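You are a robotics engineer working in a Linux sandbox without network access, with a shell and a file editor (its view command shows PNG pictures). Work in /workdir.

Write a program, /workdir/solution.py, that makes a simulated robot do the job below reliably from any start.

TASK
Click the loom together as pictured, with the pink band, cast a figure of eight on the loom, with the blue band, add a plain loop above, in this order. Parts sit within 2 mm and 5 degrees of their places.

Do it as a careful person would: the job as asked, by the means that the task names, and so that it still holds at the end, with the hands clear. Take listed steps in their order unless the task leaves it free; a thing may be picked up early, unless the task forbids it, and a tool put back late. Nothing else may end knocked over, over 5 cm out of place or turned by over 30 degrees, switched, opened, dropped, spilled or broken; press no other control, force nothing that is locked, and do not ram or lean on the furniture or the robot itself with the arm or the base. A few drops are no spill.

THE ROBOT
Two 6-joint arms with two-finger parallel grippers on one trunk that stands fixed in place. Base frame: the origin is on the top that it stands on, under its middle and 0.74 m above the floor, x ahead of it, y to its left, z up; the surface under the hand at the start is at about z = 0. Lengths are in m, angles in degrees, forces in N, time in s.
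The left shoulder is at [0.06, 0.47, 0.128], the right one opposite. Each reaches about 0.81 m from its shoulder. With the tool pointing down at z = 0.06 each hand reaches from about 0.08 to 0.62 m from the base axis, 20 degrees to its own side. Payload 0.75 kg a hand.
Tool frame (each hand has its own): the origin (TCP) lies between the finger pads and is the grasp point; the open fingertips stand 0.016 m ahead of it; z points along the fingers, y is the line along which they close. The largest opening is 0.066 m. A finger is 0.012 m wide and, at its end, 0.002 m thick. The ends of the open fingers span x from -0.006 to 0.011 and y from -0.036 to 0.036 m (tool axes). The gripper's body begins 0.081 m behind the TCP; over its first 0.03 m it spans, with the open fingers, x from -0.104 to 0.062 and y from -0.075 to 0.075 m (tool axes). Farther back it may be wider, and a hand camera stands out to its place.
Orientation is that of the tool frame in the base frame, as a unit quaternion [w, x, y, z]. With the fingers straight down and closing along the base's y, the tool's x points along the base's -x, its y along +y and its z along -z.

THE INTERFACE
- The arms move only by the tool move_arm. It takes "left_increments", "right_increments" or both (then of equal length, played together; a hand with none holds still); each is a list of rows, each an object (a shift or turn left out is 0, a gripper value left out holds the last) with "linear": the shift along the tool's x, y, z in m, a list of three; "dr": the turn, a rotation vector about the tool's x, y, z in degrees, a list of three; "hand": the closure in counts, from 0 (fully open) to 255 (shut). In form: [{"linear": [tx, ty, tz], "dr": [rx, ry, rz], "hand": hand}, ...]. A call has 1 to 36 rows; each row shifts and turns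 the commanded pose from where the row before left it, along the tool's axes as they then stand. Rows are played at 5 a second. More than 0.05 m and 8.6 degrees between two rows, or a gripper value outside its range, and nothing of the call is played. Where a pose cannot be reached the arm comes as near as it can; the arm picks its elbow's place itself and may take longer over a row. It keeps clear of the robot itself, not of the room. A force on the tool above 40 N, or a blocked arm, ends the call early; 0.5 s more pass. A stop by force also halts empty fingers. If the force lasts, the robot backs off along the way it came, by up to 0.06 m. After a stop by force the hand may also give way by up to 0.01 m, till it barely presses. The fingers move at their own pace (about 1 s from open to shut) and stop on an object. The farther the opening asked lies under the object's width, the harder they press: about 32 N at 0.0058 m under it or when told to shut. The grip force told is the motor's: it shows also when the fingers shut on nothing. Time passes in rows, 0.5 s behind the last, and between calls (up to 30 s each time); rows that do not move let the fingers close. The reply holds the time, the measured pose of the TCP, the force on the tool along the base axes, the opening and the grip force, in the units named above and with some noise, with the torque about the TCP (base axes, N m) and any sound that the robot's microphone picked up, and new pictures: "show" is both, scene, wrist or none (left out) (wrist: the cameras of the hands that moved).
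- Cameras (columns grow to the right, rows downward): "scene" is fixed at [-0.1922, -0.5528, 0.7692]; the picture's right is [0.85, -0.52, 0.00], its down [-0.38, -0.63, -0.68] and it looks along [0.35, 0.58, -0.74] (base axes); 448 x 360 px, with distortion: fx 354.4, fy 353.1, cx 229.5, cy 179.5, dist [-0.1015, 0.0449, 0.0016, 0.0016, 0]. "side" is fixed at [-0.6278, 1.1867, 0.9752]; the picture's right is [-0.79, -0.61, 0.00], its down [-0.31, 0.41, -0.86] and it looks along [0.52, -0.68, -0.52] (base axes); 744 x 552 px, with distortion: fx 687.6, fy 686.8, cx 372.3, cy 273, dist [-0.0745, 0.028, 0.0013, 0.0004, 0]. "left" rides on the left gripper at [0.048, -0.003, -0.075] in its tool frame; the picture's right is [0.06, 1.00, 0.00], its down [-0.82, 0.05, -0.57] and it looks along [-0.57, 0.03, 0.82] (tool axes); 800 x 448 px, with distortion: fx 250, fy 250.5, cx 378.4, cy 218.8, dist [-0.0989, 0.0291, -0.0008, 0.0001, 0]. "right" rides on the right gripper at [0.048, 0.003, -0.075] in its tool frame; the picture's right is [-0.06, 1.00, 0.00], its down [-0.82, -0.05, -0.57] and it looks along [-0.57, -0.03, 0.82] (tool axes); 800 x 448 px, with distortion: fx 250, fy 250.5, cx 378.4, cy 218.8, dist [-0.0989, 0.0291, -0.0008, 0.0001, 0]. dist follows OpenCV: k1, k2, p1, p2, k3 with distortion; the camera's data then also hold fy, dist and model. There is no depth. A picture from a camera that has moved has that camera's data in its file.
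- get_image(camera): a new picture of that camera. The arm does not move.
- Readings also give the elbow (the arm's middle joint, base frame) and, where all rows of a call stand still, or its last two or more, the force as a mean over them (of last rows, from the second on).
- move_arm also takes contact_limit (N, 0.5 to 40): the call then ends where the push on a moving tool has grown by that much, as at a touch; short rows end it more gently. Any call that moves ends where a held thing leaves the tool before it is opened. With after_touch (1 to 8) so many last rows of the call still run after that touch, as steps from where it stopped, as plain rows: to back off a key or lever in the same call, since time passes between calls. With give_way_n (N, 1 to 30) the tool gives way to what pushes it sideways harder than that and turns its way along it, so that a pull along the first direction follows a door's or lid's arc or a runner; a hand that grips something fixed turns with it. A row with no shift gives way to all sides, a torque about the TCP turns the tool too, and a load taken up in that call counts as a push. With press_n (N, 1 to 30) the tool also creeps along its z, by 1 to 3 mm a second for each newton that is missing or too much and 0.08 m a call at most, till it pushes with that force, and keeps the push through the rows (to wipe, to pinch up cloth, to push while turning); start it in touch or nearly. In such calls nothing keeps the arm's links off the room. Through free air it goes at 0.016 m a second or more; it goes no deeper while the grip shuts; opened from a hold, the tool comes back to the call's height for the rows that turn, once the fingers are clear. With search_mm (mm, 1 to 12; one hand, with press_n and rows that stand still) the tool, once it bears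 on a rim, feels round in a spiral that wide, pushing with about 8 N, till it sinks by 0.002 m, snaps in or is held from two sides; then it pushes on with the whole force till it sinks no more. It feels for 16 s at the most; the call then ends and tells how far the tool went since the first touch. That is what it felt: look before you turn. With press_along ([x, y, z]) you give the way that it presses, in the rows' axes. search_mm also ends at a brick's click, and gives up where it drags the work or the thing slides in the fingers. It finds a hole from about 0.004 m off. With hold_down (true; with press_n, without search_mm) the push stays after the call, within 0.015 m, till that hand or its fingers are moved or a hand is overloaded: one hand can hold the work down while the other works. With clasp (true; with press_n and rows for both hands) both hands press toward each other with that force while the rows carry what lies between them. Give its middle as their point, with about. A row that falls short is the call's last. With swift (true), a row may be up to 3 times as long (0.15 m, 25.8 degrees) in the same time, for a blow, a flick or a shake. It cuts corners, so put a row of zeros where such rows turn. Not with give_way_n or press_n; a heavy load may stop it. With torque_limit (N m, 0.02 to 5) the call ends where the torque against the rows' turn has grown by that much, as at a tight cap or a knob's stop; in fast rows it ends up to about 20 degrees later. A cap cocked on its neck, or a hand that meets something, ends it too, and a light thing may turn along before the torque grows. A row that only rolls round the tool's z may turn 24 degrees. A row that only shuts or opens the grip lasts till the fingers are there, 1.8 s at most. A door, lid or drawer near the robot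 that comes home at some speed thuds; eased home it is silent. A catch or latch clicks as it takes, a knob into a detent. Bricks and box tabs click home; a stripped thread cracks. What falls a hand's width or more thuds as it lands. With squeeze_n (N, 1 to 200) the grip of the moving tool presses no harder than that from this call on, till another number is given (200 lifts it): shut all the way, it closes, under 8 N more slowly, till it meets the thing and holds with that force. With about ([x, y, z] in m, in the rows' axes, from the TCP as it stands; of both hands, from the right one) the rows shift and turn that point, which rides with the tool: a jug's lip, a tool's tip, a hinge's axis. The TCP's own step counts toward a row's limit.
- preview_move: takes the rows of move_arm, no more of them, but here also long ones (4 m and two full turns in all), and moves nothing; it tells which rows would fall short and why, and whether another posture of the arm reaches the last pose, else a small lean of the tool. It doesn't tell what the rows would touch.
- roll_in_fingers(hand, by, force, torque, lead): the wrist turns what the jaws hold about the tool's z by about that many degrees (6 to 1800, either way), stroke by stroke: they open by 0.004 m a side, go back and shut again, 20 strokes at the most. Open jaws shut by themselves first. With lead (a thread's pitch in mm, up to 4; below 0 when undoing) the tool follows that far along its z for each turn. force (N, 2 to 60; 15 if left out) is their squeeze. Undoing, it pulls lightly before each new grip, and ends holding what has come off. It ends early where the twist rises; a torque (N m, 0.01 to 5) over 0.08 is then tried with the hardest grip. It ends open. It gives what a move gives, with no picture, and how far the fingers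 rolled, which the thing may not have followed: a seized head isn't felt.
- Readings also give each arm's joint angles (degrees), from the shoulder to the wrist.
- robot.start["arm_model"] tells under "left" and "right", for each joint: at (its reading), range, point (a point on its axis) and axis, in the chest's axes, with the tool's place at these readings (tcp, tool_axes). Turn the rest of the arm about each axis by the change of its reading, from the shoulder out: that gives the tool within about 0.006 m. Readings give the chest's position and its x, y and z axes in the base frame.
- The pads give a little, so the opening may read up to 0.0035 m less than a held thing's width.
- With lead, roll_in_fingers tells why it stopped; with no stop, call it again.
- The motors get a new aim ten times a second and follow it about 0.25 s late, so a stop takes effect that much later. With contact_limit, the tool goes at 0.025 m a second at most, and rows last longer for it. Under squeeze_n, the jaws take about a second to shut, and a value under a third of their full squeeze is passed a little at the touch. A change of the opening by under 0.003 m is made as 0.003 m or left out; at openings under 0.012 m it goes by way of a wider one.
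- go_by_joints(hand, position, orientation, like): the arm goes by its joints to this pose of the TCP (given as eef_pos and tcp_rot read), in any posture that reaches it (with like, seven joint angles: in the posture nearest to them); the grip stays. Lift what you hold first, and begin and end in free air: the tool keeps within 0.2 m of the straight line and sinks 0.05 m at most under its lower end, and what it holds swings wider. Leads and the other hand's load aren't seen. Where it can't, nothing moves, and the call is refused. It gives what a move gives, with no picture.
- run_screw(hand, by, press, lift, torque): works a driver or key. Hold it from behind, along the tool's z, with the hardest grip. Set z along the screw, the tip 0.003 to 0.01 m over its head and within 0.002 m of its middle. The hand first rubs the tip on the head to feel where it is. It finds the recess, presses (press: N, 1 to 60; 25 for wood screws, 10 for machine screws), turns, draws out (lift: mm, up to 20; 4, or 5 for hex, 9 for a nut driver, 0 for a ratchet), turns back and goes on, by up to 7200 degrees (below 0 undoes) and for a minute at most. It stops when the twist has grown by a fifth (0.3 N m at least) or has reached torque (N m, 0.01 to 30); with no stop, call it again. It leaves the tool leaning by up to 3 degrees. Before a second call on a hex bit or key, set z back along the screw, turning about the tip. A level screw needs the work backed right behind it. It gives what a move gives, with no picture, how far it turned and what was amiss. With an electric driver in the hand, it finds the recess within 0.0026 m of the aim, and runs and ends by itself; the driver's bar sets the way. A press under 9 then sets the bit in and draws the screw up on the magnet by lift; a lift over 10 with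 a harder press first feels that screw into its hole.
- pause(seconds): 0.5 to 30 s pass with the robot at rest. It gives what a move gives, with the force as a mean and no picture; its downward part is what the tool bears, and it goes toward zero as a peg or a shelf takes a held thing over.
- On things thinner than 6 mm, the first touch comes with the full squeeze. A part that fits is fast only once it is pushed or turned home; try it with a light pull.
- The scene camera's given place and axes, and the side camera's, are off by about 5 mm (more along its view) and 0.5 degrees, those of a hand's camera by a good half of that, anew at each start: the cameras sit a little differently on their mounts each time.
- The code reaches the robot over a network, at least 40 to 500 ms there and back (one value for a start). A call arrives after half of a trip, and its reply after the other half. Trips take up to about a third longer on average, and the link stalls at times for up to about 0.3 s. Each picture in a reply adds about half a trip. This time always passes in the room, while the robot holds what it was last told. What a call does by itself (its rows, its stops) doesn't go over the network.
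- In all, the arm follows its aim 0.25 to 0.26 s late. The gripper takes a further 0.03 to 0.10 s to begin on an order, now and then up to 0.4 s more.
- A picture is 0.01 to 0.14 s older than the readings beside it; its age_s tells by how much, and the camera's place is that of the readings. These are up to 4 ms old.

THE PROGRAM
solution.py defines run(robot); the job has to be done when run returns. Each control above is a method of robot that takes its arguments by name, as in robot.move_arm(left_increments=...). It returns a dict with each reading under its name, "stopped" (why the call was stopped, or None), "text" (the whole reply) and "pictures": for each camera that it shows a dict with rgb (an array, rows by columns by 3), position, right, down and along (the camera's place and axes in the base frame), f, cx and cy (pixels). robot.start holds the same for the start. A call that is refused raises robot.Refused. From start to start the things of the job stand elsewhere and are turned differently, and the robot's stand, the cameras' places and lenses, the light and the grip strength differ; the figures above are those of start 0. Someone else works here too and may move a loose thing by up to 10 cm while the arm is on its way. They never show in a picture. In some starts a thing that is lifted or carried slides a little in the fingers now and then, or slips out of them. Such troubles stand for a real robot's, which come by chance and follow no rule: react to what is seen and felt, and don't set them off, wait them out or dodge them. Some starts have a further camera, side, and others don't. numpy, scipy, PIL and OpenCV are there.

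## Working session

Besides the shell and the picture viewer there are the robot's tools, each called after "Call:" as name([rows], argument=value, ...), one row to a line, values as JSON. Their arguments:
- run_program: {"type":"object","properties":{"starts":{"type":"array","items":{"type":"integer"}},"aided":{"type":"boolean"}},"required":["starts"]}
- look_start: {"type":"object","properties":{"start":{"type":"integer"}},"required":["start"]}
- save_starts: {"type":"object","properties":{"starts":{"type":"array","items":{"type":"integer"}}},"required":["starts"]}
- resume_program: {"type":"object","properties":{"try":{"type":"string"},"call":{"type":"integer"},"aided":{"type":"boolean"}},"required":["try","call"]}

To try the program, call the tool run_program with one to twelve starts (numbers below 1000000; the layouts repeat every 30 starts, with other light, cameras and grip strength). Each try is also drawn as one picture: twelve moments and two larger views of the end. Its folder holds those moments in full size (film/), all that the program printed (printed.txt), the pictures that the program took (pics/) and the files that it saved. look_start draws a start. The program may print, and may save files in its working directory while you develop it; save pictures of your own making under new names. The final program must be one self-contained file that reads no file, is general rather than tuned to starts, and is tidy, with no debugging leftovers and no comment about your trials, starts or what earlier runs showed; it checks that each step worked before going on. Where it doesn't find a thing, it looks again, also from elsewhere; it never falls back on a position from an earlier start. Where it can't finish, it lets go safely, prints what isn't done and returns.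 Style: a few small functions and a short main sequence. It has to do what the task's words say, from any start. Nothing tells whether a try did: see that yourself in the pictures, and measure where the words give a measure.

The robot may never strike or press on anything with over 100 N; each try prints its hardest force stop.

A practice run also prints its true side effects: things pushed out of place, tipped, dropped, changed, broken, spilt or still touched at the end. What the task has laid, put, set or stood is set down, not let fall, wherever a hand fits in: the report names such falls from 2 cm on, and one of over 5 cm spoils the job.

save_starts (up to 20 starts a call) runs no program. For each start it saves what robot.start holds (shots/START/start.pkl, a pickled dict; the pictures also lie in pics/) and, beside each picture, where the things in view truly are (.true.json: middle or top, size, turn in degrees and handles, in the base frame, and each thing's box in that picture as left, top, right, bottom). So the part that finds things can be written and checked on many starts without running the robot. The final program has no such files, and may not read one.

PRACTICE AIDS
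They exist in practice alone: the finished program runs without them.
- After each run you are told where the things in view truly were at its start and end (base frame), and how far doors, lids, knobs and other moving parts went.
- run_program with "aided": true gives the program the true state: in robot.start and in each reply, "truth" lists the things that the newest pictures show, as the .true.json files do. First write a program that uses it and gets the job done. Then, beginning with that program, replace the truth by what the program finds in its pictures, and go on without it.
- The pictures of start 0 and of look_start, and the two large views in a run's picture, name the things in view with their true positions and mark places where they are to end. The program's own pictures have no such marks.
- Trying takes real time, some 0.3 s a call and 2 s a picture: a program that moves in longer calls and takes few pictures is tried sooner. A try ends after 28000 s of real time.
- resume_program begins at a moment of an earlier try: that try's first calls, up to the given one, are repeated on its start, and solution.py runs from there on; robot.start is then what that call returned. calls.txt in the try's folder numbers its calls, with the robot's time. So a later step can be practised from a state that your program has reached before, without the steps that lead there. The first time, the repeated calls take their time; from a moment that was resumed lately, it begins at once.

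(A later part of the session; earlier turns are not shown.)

```bash
cd /workdir; cat src/40_scene*
```

```text
# ---------------------------------------------------------------- the table

MAP_STEP = 0.002
MAP_X, MAP_Y = np.arange(-0.24, 0.6, MAP_STEP), np.arange(-0.7, 0.7, MAP_STEP)
MAP = np.stack(np.meshgrid(MAP_X, MAP_Y, [0.0], indexing='ij'), -1)[:, :, 0]
# The robot's own feet, shoulders and mast, as upright cylinders: x, y to both sides, radius, height.
FIXTURES = [(0.06, 0.47, 0.105, 0.04), (-0.08, 0.47, 0.09, 0.09), (0.06, 0.47, 0.06, 0.2),
            (0.0, 0.0, 0.057, 0.085), (-0.025, 0.0, 0.03, 1.0), (-0.065, 0.0, 0.03, 1.0), (-0.105, 0.0, 0.03, 1.0)]
STAND = 0.11
# The board and the band stand, as boxes: how far ahead of the board's middle, and a top corner (mm).
FITTINGS = [(0, (43, 141, 11)), (0, (12, 163, 6)), (0, (25, 101, 17)),
            (STAND, (14, 52, 15)), (STAND, (13, 73, 6)), (STAND, (3, 36, 25))]
PARK, HUB = (0.27, 0.47, 0.24), (0.24, 0.25, 0.18)
SURVEY = [(0.3, 0.4, -15), (0.3, 0.14, -15), (0.24, 0.3, 0), (0.2, 0.14, 0), (0.08, 0.2, 0), (-0.03, 0.22, 10)]


def mapped(views, measure, height=0.0, cells=MAP):
    """For each cell of the table map, the mean of measure(view) over the views that show it, the nearest first."""
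    total, weights = np.zeros(cells.shape[:2]), np.full(cells.shape[:2], 1e-9)
    for view in views:
        pixels = view.project(cells + [0, 0, height])
        weight = sample(view.free, pixels) / norm(cells - view.pose[:3, 3], axis=-1) ** 4
        total += weight * sample(np.float32(measure(view)), pixels)
        weights += weight
    return total / weights


def shows_table(view):
    colours = cv2.blur(view.rgb, (3, 3))
    blue, magenta = view.tints(colours)
    return (abs(blue) < 0.075) & (abs(magenta) < 0.05) & (colours.mean(-1) > 60)


def shows_board(view):
    colours = cv2.blur(view.rgb, (3, 3))
    blue, magenta = view.tints(colours)
    return (blue > 0.3) & (abs(magenta) < 0.15) & (colours.mean(-1) > 55)


def on_map(values, points):
    return ndimage.map_coordinates(values, ((points[:, :2] - MAP[0, 0, :2]) / MAP_STEP).T, order=0, mode='nearest')


def enter_solid(heights, corners):
    """Enter the solid between these corners in a map of heights."""
    cells = np.int32(((corners[:, 1::-1] - MAP[0, 0, 1::-1]) / MAP_STEP).round())
    inside = cv2.fillConvexPoly(np.zeros(heights.shape, np.uint8), cv2.convexHull(cells), 1) > 0
    heights[inside] = np.maximum(heights[inside], corners[:, 2].max())


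def open_table(views):
    """The cells of the map where these pictures show bare table, or small things on it."""
    return ndimage.minimum_filter(ndimage.maximum_filter(mapped(views, shows_table) > 0.7, 21), 21)


def upright_at(place, arm):
    """The tool pointing down at a place on this arm's side."""
    return shift(*np.multiply(place, [1, arm.sign, 1])) @ DOWN


class Scene:
    """What is known of the table: the board's pose, bare places and how high things stand."""

    def __init__(self, robot):
        self.robot = robot
        self.arms = [Arm(robot, 'left'), Arm(robot, 'right')]
        self.board = self.casting = None
        self.fixed = self.heights = np.zeros(MAP.shape[:2])
        self.table = np.zeros(MAP.shape[:2], bool)
        self.loose, self.seated = [], []
        self.sides = -0.63, 0.63

    def travel(self, arm, goal, **options):
        """Take the hand through free air, by the lowest way that clears everything."""
        if not arm.reaches(goal, -1):
            raise Trouble('a place is out of reach')
        last = arm.solve(goal)
        hub = np.r_[arm.solve(upright_at(HUB, arm))[:5], (arm.joints[5] + last[5]) / 2]
        routes = [[last]]
        for middle, height in product(([], [hub]), (0.055, 0.07, 0.085, 0.105, 0.13, 0.18)):
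            up, down = (arm.solve(arm.lifted(pose, height - pose[2, 3])) for pose in (arm.pose, goal))
            routes.append([up, *middle, down, last])
        hull = np.r_[HAND_HULL, finger_points(arm.width), finger_points(options.get('opening', 0)), arm.load]
        heights = ndimage.maximum_filter(self.heights, 15)

        def cost(route):
            way = way_through([arm.joints, *route])
            room = np.array([self.clearance(arm, joints, hull, heights) for joints in way])
            top = max(arm.pose_at(joints)[2, 3] for joints in way)
            return (np.maximum(20 - room / MM, 0) ** 2).sum() + len(way) + 0.5 * top / MM

        routes.sort(key=cost)
        way = way_through([arm.joints, *next(filter(arm.may_go, routes), routes[0])])
        TRACE.append(('travel', SPY.n, [round(self.clearance(arm, joints, hull, heights) / MM) for joints in way], round(max(arm.pose_at(joints)[2, 3] for joints in way) / MM)))  #DBG
        arm.follow(way, **options)
        if norm((arm.pose - goal)[:3, 3]) > 0.02:
            raise Trouble('the %s arm did not get where it should' % arm.side)

    def park(self, arm):
        """Take an arm out of the way; tells whether it had to move."""
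        arm.tweak = np.eye(4)
        away = norm((arm.pose - upright_at(PARK, arm))[:3, 3]) > 0.03
        if away:
            self.travel(arm, upright_at(PARK, arm))
        return away

    def make_way(self, arm):
        return self.park(self.arms[arm.sign > 0])

    def survey(self, arm):
        """Pictures of this arm's half of the table."""
        views = []
        for x, y, tilt in SURVEY:
            self.travel(arm, flat(x, y * arm.sign, 0, 0.21) @ turn('y', tilt) @ DOWN, opening=FULL_OPEN)
            views.append(arm.look())
        return views

    def map_heights(self, views):
        """Whatever large hides the table ahead is taken to rise like a leaning card."""
        bare = mapped(views, shows_table) > 0.7
        hidden = ndimage.binary_opening(~bare & (MAP[..., 0] > self.board[0, 3] + 0.125), np.ones((24, 40)))
        beyond_foot = np.cumsum(np.maximum.accumulate(hidden), 0) * MAP_STEP
        self.fixed = ndimage.maximum_filter(np.minimum(2 * beyond_foot + 0.012 * (beyond_foot > 0), 0.27), (5, 13))
        self.table = open_table(views)
        self.sides = MAP_Y[bare[(MAP_X > 0.15) & (MAP_X < 0.4)].mean(0) > 0.3][[0, -1]]
        for ahead, corner in FITTINGS:
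            enter_solid(self.fixed, carry(self.board @ shift(ahead), mirrored([corner])))
        for x, y, radius, top in FIXTURES:
            self.fixed[np.hypot(MAP[..., 0] - x, abs(MAP[..., 1]) - y) < radius] = top
        self.map_parts()

    def map_parts(self, without=None):
        self.heights = self.fixed.copy()
        for part in self.loose + self.seated:
            if part is not without:
                enter_solid(self.heights, carry(part.pose, part.hull))

    def parts(self, kind):
        return [part for part in self.loose + self.seated if isinstance(part, kind)]

    def height_at(self, points):
        return on_map(self.heights, points)

    def clearance(self, arm, joints, hull=HAND_HULL, heights=None):
        """By how much the hand clears everything on the table, and the elbow the table's sides."""
        points, elbow = carry(arm.pose_at(joints), hull), arm.elbow(joints)[1]
        below = on_map(self.heights if heights is None else heights, points)
        return min((points[:, 2] - below).min(), elbow - self.sides[0] - 0.01, self.sides[1] - elbow - 0.01)

    def allows(self, arm, pose, room=0.012, margin=3.0):
        return arm.reaches(pose, margin) and self.clearance(arm, arm.solve(pose)) > room

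    def permits(self, arm, poses):
        """Whether the robot's own guard lets the tool take these poses, one after the other."""
        stops = [arm.solve(pose) for pose in [upright_at(HUB, arm), arm.lifted(poses[0], 0.13 - poses[0][2, 3])] + poses]
        return arm.may_go(stops) or self.make_way(arm) and arm.may_go(stops)

    def viewpoint(self, arm, eyes, sights):
        """A pose of the tool with its camera at one of these places, from which it sees all these points; or None."""
        def candidates():
            for eye, tilt in product(eyes, (0, 20, -20, 40)):
                poses = [flat(*eye[:2], yaw, eye[2]) @ turn('y', tilt) @ DOWN @ shift(*-arm.mount[:3, 3]) for yaw in range(0, 360, 20)]
                poses = [pose for pose in poses if arm.sees(pose, sights).all() and self.allows(arm, pose, 0.025, 4)]
                poses = [pose for pose in poses if self.clearance(arm, arm.solve(pose), finger_points(FULL_OPEN)) > 0.015]
                yield from sorted(poses, key=lambda pose: norm(arm.solve(pose) - arm.joints))[:1]

        return next((pose for pose in islice(candidates(), 6) if self.permits(arm, [pose])), None)

    def views_across(self, place, distance, corner):
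        """Slanting pictures of a level rectangle (corner in mm) from both of its sides, by whichever hand can take them."""
        sights, views = carry(place, mirrored([(*corner, 0), (0, 0, 0)])), []
        for side in (1, -1):
            eyes = [carry(place @ turn('z', yaw) @ turn('x', side * slant), [0, 0, distance * far])
                    for slant, far in ((45, 1), (35, 1.2)) for yaw in (0, 25, -25)]
            for arm in sorted(self.arms, key=lambda arm: norm(arm.shoulder - place[:3, 3])):
                pose = self.viewpoint(arm, eyes, sights)
                if pose is not None:
                    self.make_way(arm)
                    self.travel(arm, pose, opening=FULL_OPEN)
                    views.append(arm.look())
                    break
        return views

    def find_board(self, views):
        """A first guess of the board's pose: the blue-grey patch of its size."""
        blue = mapped(views, shows_board, BOARD_TOP) > 0.4
        labels, count = ndimage.label(ndimage.binary_opening(ndimage.binary_closing(blue, iterations=4), iterations=6))
        guesses = []
        for label in range(1, count + 1):
            centre, size, angle = cv2.minAreaRect(np.float32(MAP[labels == label][:, :2] / MM))
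            miss = norm(np.sort(size) * MM - 2 * BOARD_HALF)
            guesses.append((miss, *np.array(centre) * MM, wrap(2 * (angle + 90 * (size[0] > size[1]))) / 2))
        if not guesses or min(guesses)[0] > 0.12:
            return None
        return flat(*min(guesses)[1:])

    def board_views(self, arm, count=8):
        """Pictures of the board from postures that differ as much as they can."""
        poses = [self.board @ flat(0, aside * arm.sign, yaw, height) @ turn('y', tilt) @ DOWN @ shift(-back)
                 for aside in (0.03, 0.1, 0.17, 0.24) for yaw in range(0, 360, 45)
                 for tilt, height, back in ((0, 0.07, 0.02), (0, 0.13, 0.03), (30, 0.09, 0.03), (-20, 0.09, 0.0))]
        poses = [pose for pose in poses if self.allows(arm, pose, 0.04, 6)]
        rim = carry(self.board, [[x * BOARD_HALF[0], y * BOARD_HALF[1], 0] for x in (-1, 1) for y in (-1, -0.5, 0, 0.5, 1)])
        poses = [pose for pose in poses if arm.sees(pose, rim).sum() > 6]
        joints = np.array([arm.solve(pose) for pose in poses]).reshape(-1, 6)
        if len(poses) < 4:
            raise Trouble('the board cannot be seen from enough sides')
        chosen = [int(abs(joints[:, 5]).argmin())]
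        while len(chosen) < min(count, len(poses)):
            apart = norm((joints[:, None] - joints[chosen]) * [2, 1, 1, 1, 1, 0.4], axis=-1)
            chosen.append(int(apart.min(1).argmax()))
        views = []
        for index in sorted(chosen, key=lambda i: joints[i, 5]):
            self.travel(arm, poses[index])
            views.append(arm.look())
        return views

    def calibrate(self, views):
        """Fit joint offsets, camera mounts and the board's pose to pictures of the board and of the fingers."""
        mounts, board = [arm.mount for arm in self.arms], self.board
        doubt = np.r_[np.tile([2.5] * 6 + [2, 3, 4, 0.3, 0.3, 0.3] + [4, 2, 0.7, 0.2, 0.25, 0.01], 2), 30, 30, 10]

        def adopt(x):
            for arm, mount, part in zip(self.arms, mounts, (x[:18], x[18:36])):
                arm.offsets, arm.mount = part[:6], mount @ nudge(part[6:12])
                arm.stand = shift(*arm.shoulder) @ nudge(part[12:]) @ shift(*-arm.shoulder)
            self.board = board @ nudge([x[36], x[37], 0, 0, 0, x[38]])

        def camera(view):
            return inv(self.board) @ view.arm.pose_at(view.joints) @ view.arm.mount

        def weigh(information, noise):
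            return np.linalg.cholesky(inv(inv(information + 1e-6 * np.eye(6)) + np.diag(np.square(noise)))).T

        def misses(x):
            adopt(x)
            return np.concatenate([x / doubt] + [weight @ step_between(seen, view.arm.mount if own else camera(view))
                                                 for view, own, seen, weight in sights])

        fingers = []
        for view in views:
            seen, information, count = fit_fingers(view, view.arm.mount)
            if count > 50:
                fingers.append((view, True, seen, weigh(information, [0.6] * 3 + [0.1] * 3)))
        x = np.zeros(39)
        for spread, reaches in ((15, (60, 35, 20, 10, 5, 3)), (5, (20, 10, 5, 3)), (2, (8, 4, 3))):
            sights = list(fingers)
            for view in views:
                seen, information, count = fit_board(view, camera(view), [spread] * 3 + [spread / 3] * 3, reaches)
                if count > 60:
                    sights.append((view, False, seen, weigh(information, [0.3] * 3 + [0.09] * 3)))
            fit = least_squares(misses, x, loss='soft_l1', max_nfev=12, diff_step=None, x_scale=doubt)
            x = fit.x
            adopt(x)
            cost = fit.cost  #DBG
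        for view in views:
            view.pose = self.board @ camera(view)
        note_calibration(self, sights, views); say('calib', len(fingers), len(sights) - len(fingers), round(cost))  #DBG

    def prepare(self):
        """Look the table over and calibrate both arms; gives the pictures of the table."""
        views = []
        for arm in self.arms:
            self.park(arm)
        for arm in self.arms:
            own = self.survey(arm)
            arm.table_tint = np.median(np.concatenate(
                [np.reshape([tint[:150:4, 200:600:4] for tint in view.tints()], (2, -1)) for view in own], 1), 1)
            views += own
            self.park(arm)
        self.board = self.find_board(views)
        if self.board is None:
            raise Trouble('the loom board was not found')
        self.map_heights(views)
        close = []
        for arm in self.arms:
            close += self.board_views(arm)
            self.park(arm)
        self.calibrate(views + close)
        self.map_heights(views + close)
        return views
```

```bash
cd /workdir; cat src/45_search*
```

```text
# ---------------------------------------------------------------- the parts as they are found and held

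# The tool's pose on a part, the opening to come with, the width to expect and the squeeze.
Grip = namedtuple('Grip', 'pose opening width squeeze')


def reach_down(lean, yaw):
    """The tool's pose round the lowest point of its fingertips, leaning about the line along which they close."""
    corner = TIP + np.array([(lean != 0) + 4.5 * np.sign(lean), 0, 0]) * MM
    return turn('z', yaw) @ turn('y', -lean) @ DOWN @ shift(*-corner)


def upright(pose):
    return pose[2, 2] > 0.7


def resting(pose, across, spin):
    """The doubt about a part that rests on the table: it may only shift along it and spin."""
    up = abs(pose[2, :3]).round()
    return np.r_[across * (1 - up), spin * up] + 0.02


class Part:
    """A loose or seated part; its frame is in the middle of its underside, with x along it."""

    def __init__(self, pose):
        self.pose = pose

    @property
    def middle(self):
        return carry(self.pose, self.hull.mean(0))

    @property
    def floor(self):
        return carry(self.pose, self.hull)[:, 2].min()

    def doubt(self):
        return resting(self.pose, 2, 3) if self.floor < 3 * MM else np.array([2, 2, 2, 3, 3, 3])

    def grips(self, pose):
        """The grips that come from above and do not reach under the part."""
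        floor = carry(pose, self.hull)[:, 2].min() - 0.3 * MM
        return [grip for grip in self.home_grips + self.spare_grips if (pose @ grip.pose)[2, 2] < -0.57
                and carry(pose @ grip.pose, finger_points(grip.opening))[:, 2].min() > floor]


class Cross(Part):
    name = 'cross piece'
    hull = mirrored([(x, 7, z) for x in (10, 21) for z in (0, 8.8)])
    rests = [shift(z=height * MM) @ turn('x', roll) @ shift(z=-4.4 * MM) for roll, height in ((0, 4.4), (90, 7), (-90, 7), (180, 4.4))]
    home_grips = [Grip(shift(z=5.5 * MM) @ reach_down(0, yaw), 0.026, 0.013, 200) for yaw in (0, 180)]
    # Leaning, by its sides or its studs; then by its tabs, at a slant that lets it be tipped over.
    spare_grips = ([Grip(shift(z=z * MM) @ reach_down(lean, yaw + way), opening, width, 15)
                    for z, way, opening, width in ((1.5, 0, 0.024, 0.013), (1.5, 90, 0.05, 0.039), (6.5, 0, 0.024, 0.013))
                    for lean in (0, 30, -30) for yaw in (0, 180)]
                   + [Grip(shift(z=4.4 * MM) @ turn('x', roll) @ shift(z=-depth * MM) @ reach_down(0, yaw), 0.052, 0.04, 15)
                      for depth, rolls in ((4.5, (45, -45)), (1.5, (135, -135))) for roll in rolls for yaw in (90, -90)])
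    lead_in, play, ways, crown = 3 * MM, 0.9, (0, 180), (0, 0, 7.4 * MM)

    @staticmethod
    def fit(view, guess, doubt):
        return fit_cross(view, guess, doubt)

    @staticmethod
    def spot(scene, views):
        """Level frames where these pictures hint at a piece, those seen from nearest first."""
        known = [part.pose for part in scene.parts(Cross)]
        hints = [(norm((view.pose - place)[:3, 3]), place) for view in views
                 for place in spot_crosses(view, purple_patches(view, known), 4 * MM)]
        return [place for _, place in sorted(hints, key=lambda hint: hint[0]) if on_map(scene.fixed, place[None, :3, 3]) < 0.03]

    @staticmethod
    def recognise(scene, views, place):
        """The pose of the piece that these pictures show near a place, on whichever face it lies; or None."""
        known = [part.pose for part in scene.parts(Cross)]
        patches = [purple_patches(view, known) for view in views]
        meetings = [(norm((pair[0] - pair[-1])[:2, 3]) + 0.1 * norm((pair[0] - place)[:3, 3]), pair[0])
                    for height in np.arange(4, 33, 2) * MM
                    for pair in product(*(spot_crosses(view, patch, height) for view, patch in zip(views, patches))) if pair]
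        miss, place = min(meetings, key=lambda meeting: meeting[0], default=(1, None))
        fits = []
        for rest in Cross.rests if miss < 0.015 else []:
            floor = place[2, 3] - carry(rest, Cross.hull.mean(0))[2]
            pose, match = flat(*place[:2, 3], yaw_of(place), floor * (floor > 6 * MM)) @ rest, []
            for view, patch in list(zip(views, patches)) * 2:
                fitted = fit_cross(view, pose, Cross(pose).doubt() * 2)
                pose = pose if fitted is None else fitted
                model = painted(view, pose, CROSS_SOLIDS)
                seen = np.isin(patch, patch[model]) & (patch > 0)
                match.append((model & seen).sum() / ((model | seen).sum() + 1))
            fits.append((np.mean(match[-len(views):]), pose))
        say('  recognise', [v.name for v in views], round(miss, 4), np.round([f[0] for f in fits], 2))  #DBG
        match, pose = max(fits, key=lambda fit: fit[0], default=(0, None))
        return pose if match > 0.65 else None


class Bar(Part):
    name = 'peg bar'
    hull = mirrored([(x, 4.4, z) for x in (10, 32, 54) for z in (0, PEG_TOP)])
    rests = [np.eye(4), ON_ITS_SIDE, ON_ITS_SIDE @ turn('z', 180)]
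    home_grips = [Grip(shift(z=2 * MM) @ reach_down(0, yaw), 0.022, 0.008, 200) for yaw in (0, 180)]
    # Round two neighbouring pegs, with the fingers' lowest point on the table as the bar lies.
    spare_grips = [Grip(inv(rest) @ shift(along * MM, -4.5 * MM, 0.5 * MM) @ reach_down(lean, yaw), 0.034, 0.025, 15)
                   for rest in rests[1:] for along in (0, -20, 20, -40, 40) for lean, yaw in ((47, 90), (-42, -90), (0, 90), (0, -90))]
    lead_in, play, ways, crown = 6.5 * MM, 1.3, (0,), (10 * MM, 0, PEG_TOP * MM)

    @staticmethod
    def fit(view, guess, doubt):
        pose, contrast = fit_bar(view, guess, doubt)
        view.count = round(contrast, 3)  #DBG
        return pose if contrast > 0.13 else None

    @staticmethod
    def spot(scene, views):
        """Level frames where these pictures hint at a bar, the clearest first."""
        unknown = open_table(views) & ~ndimage.binary_dilation(scene.heights > 0)
        combs = spot_combs(mapped(views, sparkle, 4.5 * MM), unknown, MAP_STEP)
        return [flat(*MAP[cell][:2], yaw) for score, cell, yaw in combs if score > 0.1]

    @staticmethod
    def recognise(scene, views, place):
        """The pose of the bar that these pictures show near a place, lying or standing; or None."""
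        guesses = [place @ flat(0, aside * MM, yaw) @ rest for aside, yaw, rest in
                   ((0, 0, ON_ITS_SIDE), (0, 180, ON_ITS_SIDE), (14, 180, ON_ITS_SIDE), (7, 0, np.eye(4)), (-4, 0, np.eye(4)))]
        tries = [[fit_bar(view, guess, resting(guess, 5, 3)) for view in views] for guess in guesses]
        fits = max(tries, key=lambda fits: sum(contrast for _, contrast in fits))
        pose, contrast = max(fits, key=lambda fit: fit[1], default=(None, 0))
        say('  recognise', [v.name for v in views], [[round(float(c), 2) for _, c in t] for t in tries], [round(float(groove_sign(v, f[0])), 2) for v, f in zip(views, fits)])  #DBG
        if contrast < 0.15:
            return None
        groove = sum(contrast * groove_sign(view, seen) for view, (seen, contrast) in zip(views, fits))
        return pose @ turn('z', 180 * (groove < 0))


def follow_hints(scene, kind, views, tried):
    """Enter the parts of a kind that these pictures hint at, each once close pictures bear it out."""
    half, most = kind.hull[:, :2].max(0) / MM, len(tried) + 7 - len(scene.parts(kind))
    for place in kind.spot(scene, views):
        if len(scene.parts(kind)) < 4 and len(tried) < most and all(
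                (abs(step_between(other, place)[:2]) > [1.8 * half[0], 16]).any() for other in tried):
            pose = kind.recognise(scene, scene.views_across(place, 0.165, half + 8), place)
            say('  hint', place[:2, 3] / MM, round(yaw_of(place)), None if pose is None else (kind(pose).middle / MM, round(yaw_of(pose)), pose[2, :3]))  #DBG
            tried.append(place)
            if pose is not None and all(norm(kind(pose).middle - part.middle) > 0.012 for part in scene.parts(kind)):
                scene.loose.append(kind(pose))
                scene.map_parts()


def search(scene, kind, near, views=()):
    """Find the missing parts of a kind: in these pictures, else round a place, else from there outward all over the table."""
    grid = [np.array([x, y]) for x in (0.0, 0.2, 0.4) for y in np.arange(-0.6, 0.61, 0.2) if scene.sides[0] < y < scene.sides[1]]
    spots, tried = [near[:2]] + sorted(grid, key=lambda spot: norm(spot - near[:2])), []
    while len(scene.parts(kind)) < 4 and (views or spots):
        say(' search', spots[:1])  #DBG
        follow_hints(scene, kind, views or scene.views_across(flat(*spots.pop(0), 0), 0.25, (70, 70)), tried)
        views = ()
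```

```bash
cd /workdir; cat src/50_handling*
```

```text
# ---------------------------------------------------------------- planning

def over(tool):
    """The pose from which a part is looked at before it is gripped."""
    return shift(z=0.03) @ tool @ shift(-0.01)


def can_hold(scene, arm, grip, pose, bend):
    """Whether the hand fits round a part at this pose and can come and go, with its elbow bent at least so far."""
    tool = pose @ grip.pose
    if not (arm.solve(tool)[2] > bend and all(scene.allows(arm, place) for place in (tool, over(tool)))):
        return False
    fingers = carry(tool, finger_points(grip.opening))
    return bool((scene.height_at(fingers) <= np.maximum(fingers[:, 2], 0)).all())


def holds(scene, part, pose, bend):
    return ((arm, grip) for grip in part.grips(pose) for arm in scene.arms if can_hold(scene, arm, grip, pose, bend))


def free_places(scene, hull, start, toward):
    """Level frames in which a hull is on the open table, those on the way from a point toward a pose first."""
    room = ndimage.distance_transform_edt(scene.table & (scene.heights == 0)) * MAP_STEP
    spots = MAP[::8, ::8][(room > 0.02)[::8, ::8] & (norm(MAP[::8, ::8], axis=-1) > 0.1)]
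    spots = spots[np.argsort(norm(spots - start, axis=1) + 1.5 * norm(spots - toward[:3, 3], axis=1))][:500]
    yaws = sorted(range(0, 360, 30), key=lambda yaw: abs(wrap(yaw - yaw_of(toward))))
    places = (flat(x, y, yaw) for (x, y, _), yaw in product(spots, yaws))
    return (place for place in places if on_map(room, carry(place, hull)).min() > 0.015)


def plan(scene, part, seats, bend):
    """How many moves take the part to one of these seats, and the first move's arm, grip and goal; or None."""
    def permitted(arm, grip, pose):
        return scene.permits(arm, [over(pose @ grip.pose), pose @ grip.pose])

    def places(rest):
        return (place @ rest for place in free_places(scene, carry(rest, part.hull), part.middle, seats[0]))

    def moves(options, goals):
        return ((arm, grip, goal) for goal in goals for arm, grip in options
                if (goal @ grip.pose)[2, 2] < -0.57 and can_hold(scene, arm, grip, goal, max(bend, 35) + 2))

    def finishes(pose, bend):
        return (end for end in ends if upright(pose) and can_hold(scene, *end[:2], pose, bend))

    scene.map_parts(without=part)
    ends = [(arm, grip, seat) for seat, grip, arm in product(seats, part.home_grips, scene.arms)
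            if scene.allows(arm, over(seat @ grip.pose)) and arm.solve(seat @ grip.pose)[2] > 45]
    ends.sort(key=lambda end: -ease(end[0], end[2] @ end[1].pose))
    for arm, grip, seat in finishes(part.pose, bend):
        if permitted(arm, grip, part.pose) and permitted(arm, grip, seat):
            return 1, (arm, grip, seat)
    ends = [end for end in ends if permitted(*end)]
    first = list(islice((hold for hold in holds(scene, part, part.pose, bend) if permitted(*hold, part.pose)), 6))
    stands = list(islice((place for place in places(np.eye(4)) if any(finishes(place, max(bend, 35) + 2))), 300 * bool(first)))
    for move in islice(moves(first, stands), 20):
        if permitted(*move):
            return 2, move
    for rest in part.rests if stands else []:
        for move in islice(moves(first, places(rest)), 300):
            if any(moves(list(islice(holds(scene, part, move[2], max(bend, 35) + 2), 6)), stands[::3])) and permitted(*move):
                return 3, move
    return None


def ease(arm, tool):
    """How comfortable a pose is: the arm not stretched and the wrist not wound up."""
    joints = arm.solve(tool)
    return min(joints[2], 70) - abs(joints[5]) / 30


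def choose_move(scene, kind, seats):
    """The loose part of a kind that is fewest moves from these seats, the number of moves and the first of them."""
    for bend in (45, 35, 20):
        plans = []
        for part in [part for part in scene.loose if isinstance(part, kind)]:
            found = plan(scene, part, seats, bend)
            plans += [(part, *found)] if found else []
            if found and found[0] == 1:
                break
        if plans:
            return min(plans, key=lambda entry: entry[1])
    scene.loose = [part for part in scene.loose if not isinstance(part, kind)]
    scene.map_parts()
    search(scene, kind, scene.board[:3, 3])
    raise Trouble('no %s was within reach' % kind.name)


# ---------------------------------------------------------------- handling

def rise(arm, height=0.03):
    goal = arm.lifted(arm.pose, height)
    for _ in range(3):
        if arm.pose[2, 3] < goal[2, 3] - 0.005:
            arm.move(goal, stride=0.012)


def descend(arm, tool):
    """Bring the open fingers down to a pose from over it."""
    arm.move(shift(z=0.014) @ tool)
    arm.settle(shift(z=0.014) @ tool, 1.5, 3.0, 3)
    for _ in range(3):
        arm.move(shift(z=0.006) @ tool, stride=0.004)
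        n = len(TRACE)  #DBG
        arm.land(tool, 0.7)
        miss = (arm.pose - tool)[:3, 3] / MM
        say('  down', sum(t[0] == 'land' for t in TRACE[n:]), miss, step_between(tool, arm.pose)[3:], arm.force)  #DBG
        if -1.5 < miss[2] < 2.5 and norm(miss[:2]) < 1.5:
            break
    arm.relax()


def locate(scene, arm, part, grip):
    """Bring the hand over a part and find its pose again; where it shows faintly from there, look across it."""
    scene.travel(arm, over(part.pose @ grip.pose), opening=grip.opening)
    pose = part.fit(arm.look(), part.pose, part.doubt())
    say('  located', VIEWS[-1].name, VIEWS[-1].count, None if pose is None else step_between(part.pose, pose))  #DBG
    if pose is not None:
        return pose
    scene.map_parts()
    views = scene.views_across(flat(*part.middle[:2], yaw_of(part.pose)), 0.165, part.hull[:, :2].max(0) / MM + 8)
    poses = [part.fit(view, part.pose, part.doubt()) for view in sorted(views, key=lambda view: view.arm is not arm)]
    say('  across', [(v.name, v.count) for v in views], [None if pose is None else step_between(part.pose, pose) for pose in poses])  #DBG
    for pose in poses:
        if pose is not None:
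            scene.make_way(arm)
            scene.map_parts(without=part)
            scene.travel(arm, over(pose @ grip.pose), opening=grip.opening)
            return pose
    raise Trouble('a %s was not where it had been' % part.name)


def pick(scene, arm, part, grip):
    """Grip a part and lift it; gives its pose in the tool's frame."""
    part.pose = locate(scene, arm, part, grip)
    descend(arm, part.pose @ grip.pose)
    arm.grip(0, grip.squeeze)
    say('  gripped', arm.width, step_between(part.pose @ grip.pose, arm.pose), arm.force)  #DBG
    if abs(arm.width - grip.width) > 0.003:
        let_go(arm, grip.opening)
        raise Trouble('a %s was missed' % part.name)
    held = inv(arm.pose) @ part.pose
    held[1, 3] = inv(grip.pose)[1, 3]
    arm.load = carry(held, part.hull)
    rise(arm, 0.025)
    return held


def let_go(arm, opening):
    arm.relax()
    arm.grip(opening)
    arm.load = NOTHING
    rise(arm)


def measure_held(part, grip, view, held, doubt):
    """The pose in the tool's frame of the part in the fingers, which may have slid there; None if it shows too faintly."""
    if view.width < grip.width - 0.004:
        raise Trouble('a %s slipped from the fingers' % part.name)
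    for spread in (1, 4):
        pose = part.fit(view, view.arm.pose @ held, np.multiply(doubt, spread))
        say('  in hand', view.name, view.count, None if pose is None else step_between(view.arm.pose @ held, pose), view.arm.width)  #DBG
        if pose is not None:
            return inv(view.arm.pose) @ pose
    return None


def set_down(arm, tool, opening):
    """Lower the hand onto a pose from over it, till its load rests on the table, and let go there."""
    arm.move(shift(z=0.007) @ tool, stride=0.008)
    arm.land(tool, 1.5, 2 * MM)
    say('  put', step_between(tool, arm.pose), arm.force)  #DBG
    if (arm.pose - tool)[2, 3] > 0.008 and arm.force[2] < TOUCH:
        raise Trouble('the %s arm did not get down to the table' % arm.side)
    miss = (arm.pose - tool)[:2, 3]
    let_go(arm, opening)
    return miss


def put_down(scene, arm, part, grip, held, goal):
    """Set the held part down on the table, where it is taken up in another way."""
    scene.travel(arm, shift(z=0.025) @ goal @ inv(held))
    seen = measure_held(part, grip, arm.look(), held, [1.0, 1.0, 1.0, 2, 2, 2])
    tool = goal @ inv(held if seen is None else seen)
    part.pose = shift(*set_down(arm, tool, grip.opening)) @ goal


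def empty_hand(scene, arm):
    """Set down on the open table whatever the hand still holds."""
    rise(arm, 0.025)
    if len(arm.load) and arm.width > 0.0003:
        slanted = turn('z', -yaw_of(arm.pose)) @ shift(*-arm.pose[:3, 3]) @ arm.pose
        hull = carry(slanted, np.r_[arm.load, finger_points(arm.width + 0.012)[:54]])
        tools = (shift(z=-hull[:, 2].min()) @ place @ slanted for place in free_places(scene, hull, arm.pose[:3, 3], arm.pose))
        for tool in tools:
            if scene.allows(arm, tool, margin=4) and arm.solve(tool)[2] > 45 and scene.permits(arm, [tool]):
                scene.travel(arm, shift(z=0.025) @ tool)
                set_down(arm, tool, arm.width + 0.012)
                break
    else:
        arm.load = NOTHING


def sight_board(scene, arm):
    """A picture, with the arm's calibration touched up so that it shows the board in its place."""
    view = arm.look()
    seen, _, count = fit_board(view, inv(scene.board) @ view.pose, [1.0] * 3 + [0.1] * 3, (8, 4, 3))
    if count > 60:
        arm.tweak = scene.board @ seen @ inv(view.pose) @ arm.tweak
        say('  tweak', count, (scene.board @ seen - view.pose)[:3, 3] / MM)  #DBG
        view.pose = scene.board @ seen
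    return view


def press(arm, floor, most):
    """Push down ever harder until something snaps in; give up early if the tool stays high over its floor."""
    for force in range(7, most + 1, 3):
        if arm.snapped or force > 13 and (arm.pose - floor)[2, 3] > 3 * MM:
            break
        arm.push(force)
        say('  push', force, (arm.pose - floor)[:3, 3] / MM, arm.force, arm.snapped)  #DBG
    arm.relax()


def insert(scene, arm, part, grip, held, seat):
    """Line the held part up with its seat, lower it in and push, until it has snapped in or is down in it."""
    scene.travel(arm, shift(z=0.03) @ seat @ inv(held))
    arm.snapped = False
    for x, y in ((0, 0), (0, 0), (0, 0), (0.8, 0), (-0.8, 0), (0, 0.7), (0, -0.7), (0, 0)):
        arm.move(shift(z=part.lead_in + 0.006) @ seat @ inv(held), stride=0.008)
        held = measure_held(part, grip, sight_board(scene, arm), held, [2, 0.7, 0.6, 0.5, 1, 1.5])
        if held is None:
            raise Trouble('a %s shifted in the fingers' % part.name)
        aim = seat @ shift(x * MM, y * MM)
        n = len(TRACE)  #DBG
        arm.land(shift(z=part.lead_in) @ aim @ inv(held), 0.4, part.lead_in)
        say('  landed', sum(t[0] == 'land' for t in TRACE[n:]), step_between(seat, arm.pose @ held), arm.force)  #DBG
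        if norm(step_between(aim, arm.pose @ held)[:2]) < part.play:
            press(arm, aim @ inv(held), 28)
            if arm.snapped or (arm.pose @ held - seat)[2, 3] < 1.5 * MM:
                return
    raise Trouble('a %s did not go into its seat' % part.name)


def thumb_in(arm, part, tool):
    """Press a part that lies in its seat home with the shut fingertips."""
    floor = shift(*carry(part.pose, part.crown) - carry(tool, TIP)) @ tool
    arm.grip(0)
    descend(arm, shift(z=MM) @ floor)
    press(arm, floor, 37)
    rise(arm, 0.02)


def click_in(scene, arm, part, grip, held, seat):
    """Put the held part in its seat; it counts as seated once it was heard to snap in and is not seen elsewhere."""
    insert(scene, arm, part, grip, held, seat)
    let_go(arm, grip.opening)
    pose = part.fit(sight_board(scene, arm), seat, [1, 1, 1, 0.5, 0.5, 1])
    say('  seated', arm.snapped, VIEWS[-1].name, VIEWS[-1].count, None if pose is None else step_between(seat, pose))  #DBG
    part.pose, miss = seat, np.nan if pose is None else norm(step_between(seat, pose)[:2])
    if not arm.snapped and miss < 1.3:
        thumb_in(arm, part, seat @ grip.pose)
    if not arm.snapped or miss > 3:
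        raise Trouble('a %s did not snap in' % part.name)
    scene.loose.remove(part)
    scene.seated.append(part)


def advance(scene, kind, seats):
    """Take the handiest part of a kind one move nearer to a seat; tells whether it is in."""
    part, count, (arm, grip, goal) = choose_move(scene, kind, seats)
    say(kind.name, count, arm.side, part.pose[:2, 3] / MM, '->', goal[:2, 3] / MM, np.round(yaw_of(goal)), 'tilt', np.round(np.degrees(np.arccos(-(part.pose @ grip.pose)[2, 2]))), 'J3', arm.solve(part.pose @ grip.pose)[2].round(), SPY.n + BASE_CALL)  #DBG
    scene.map_parts()
    scene.make_way(arm)
    scene.map_parts(without=part)
    try:
        (click_in if count == 1 else put_down)(scene, arm, part, grip, pick(scene, arm, part, grip), goal)
    except Trouble as trouble:
        trouble_seen(scene, arm, trouble)  #DBG
        empty_hand(scene, arm)
        scene.loose.remove(part)
        scene.map_parts()
        search(scene, kind, arm.pose[:3, 3])
        raise trouble
    scene.map_parts()
    if count > 1: checkpoint(scene, 'put down')  #DBG
    return count == 1


def fill_seat(scene, kind, seat):
    """Click a part of a kind into a seat."""
    troubles = []
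    for _ in range(15):
        try:
            if advance(scene, kind, [scene.board @ seat @ turn('z', yaw) for yaw in kind.ways]):
                return
        except Trouble as trouble:
            troubles.append(str(trouble))
            say('AGAIN', trouble)  #DBG
            if sum('within reach' in text for text in troubles) > 1:
                raise
    raise Trouble('no %s could be brought to its seat' % kind.name)
```

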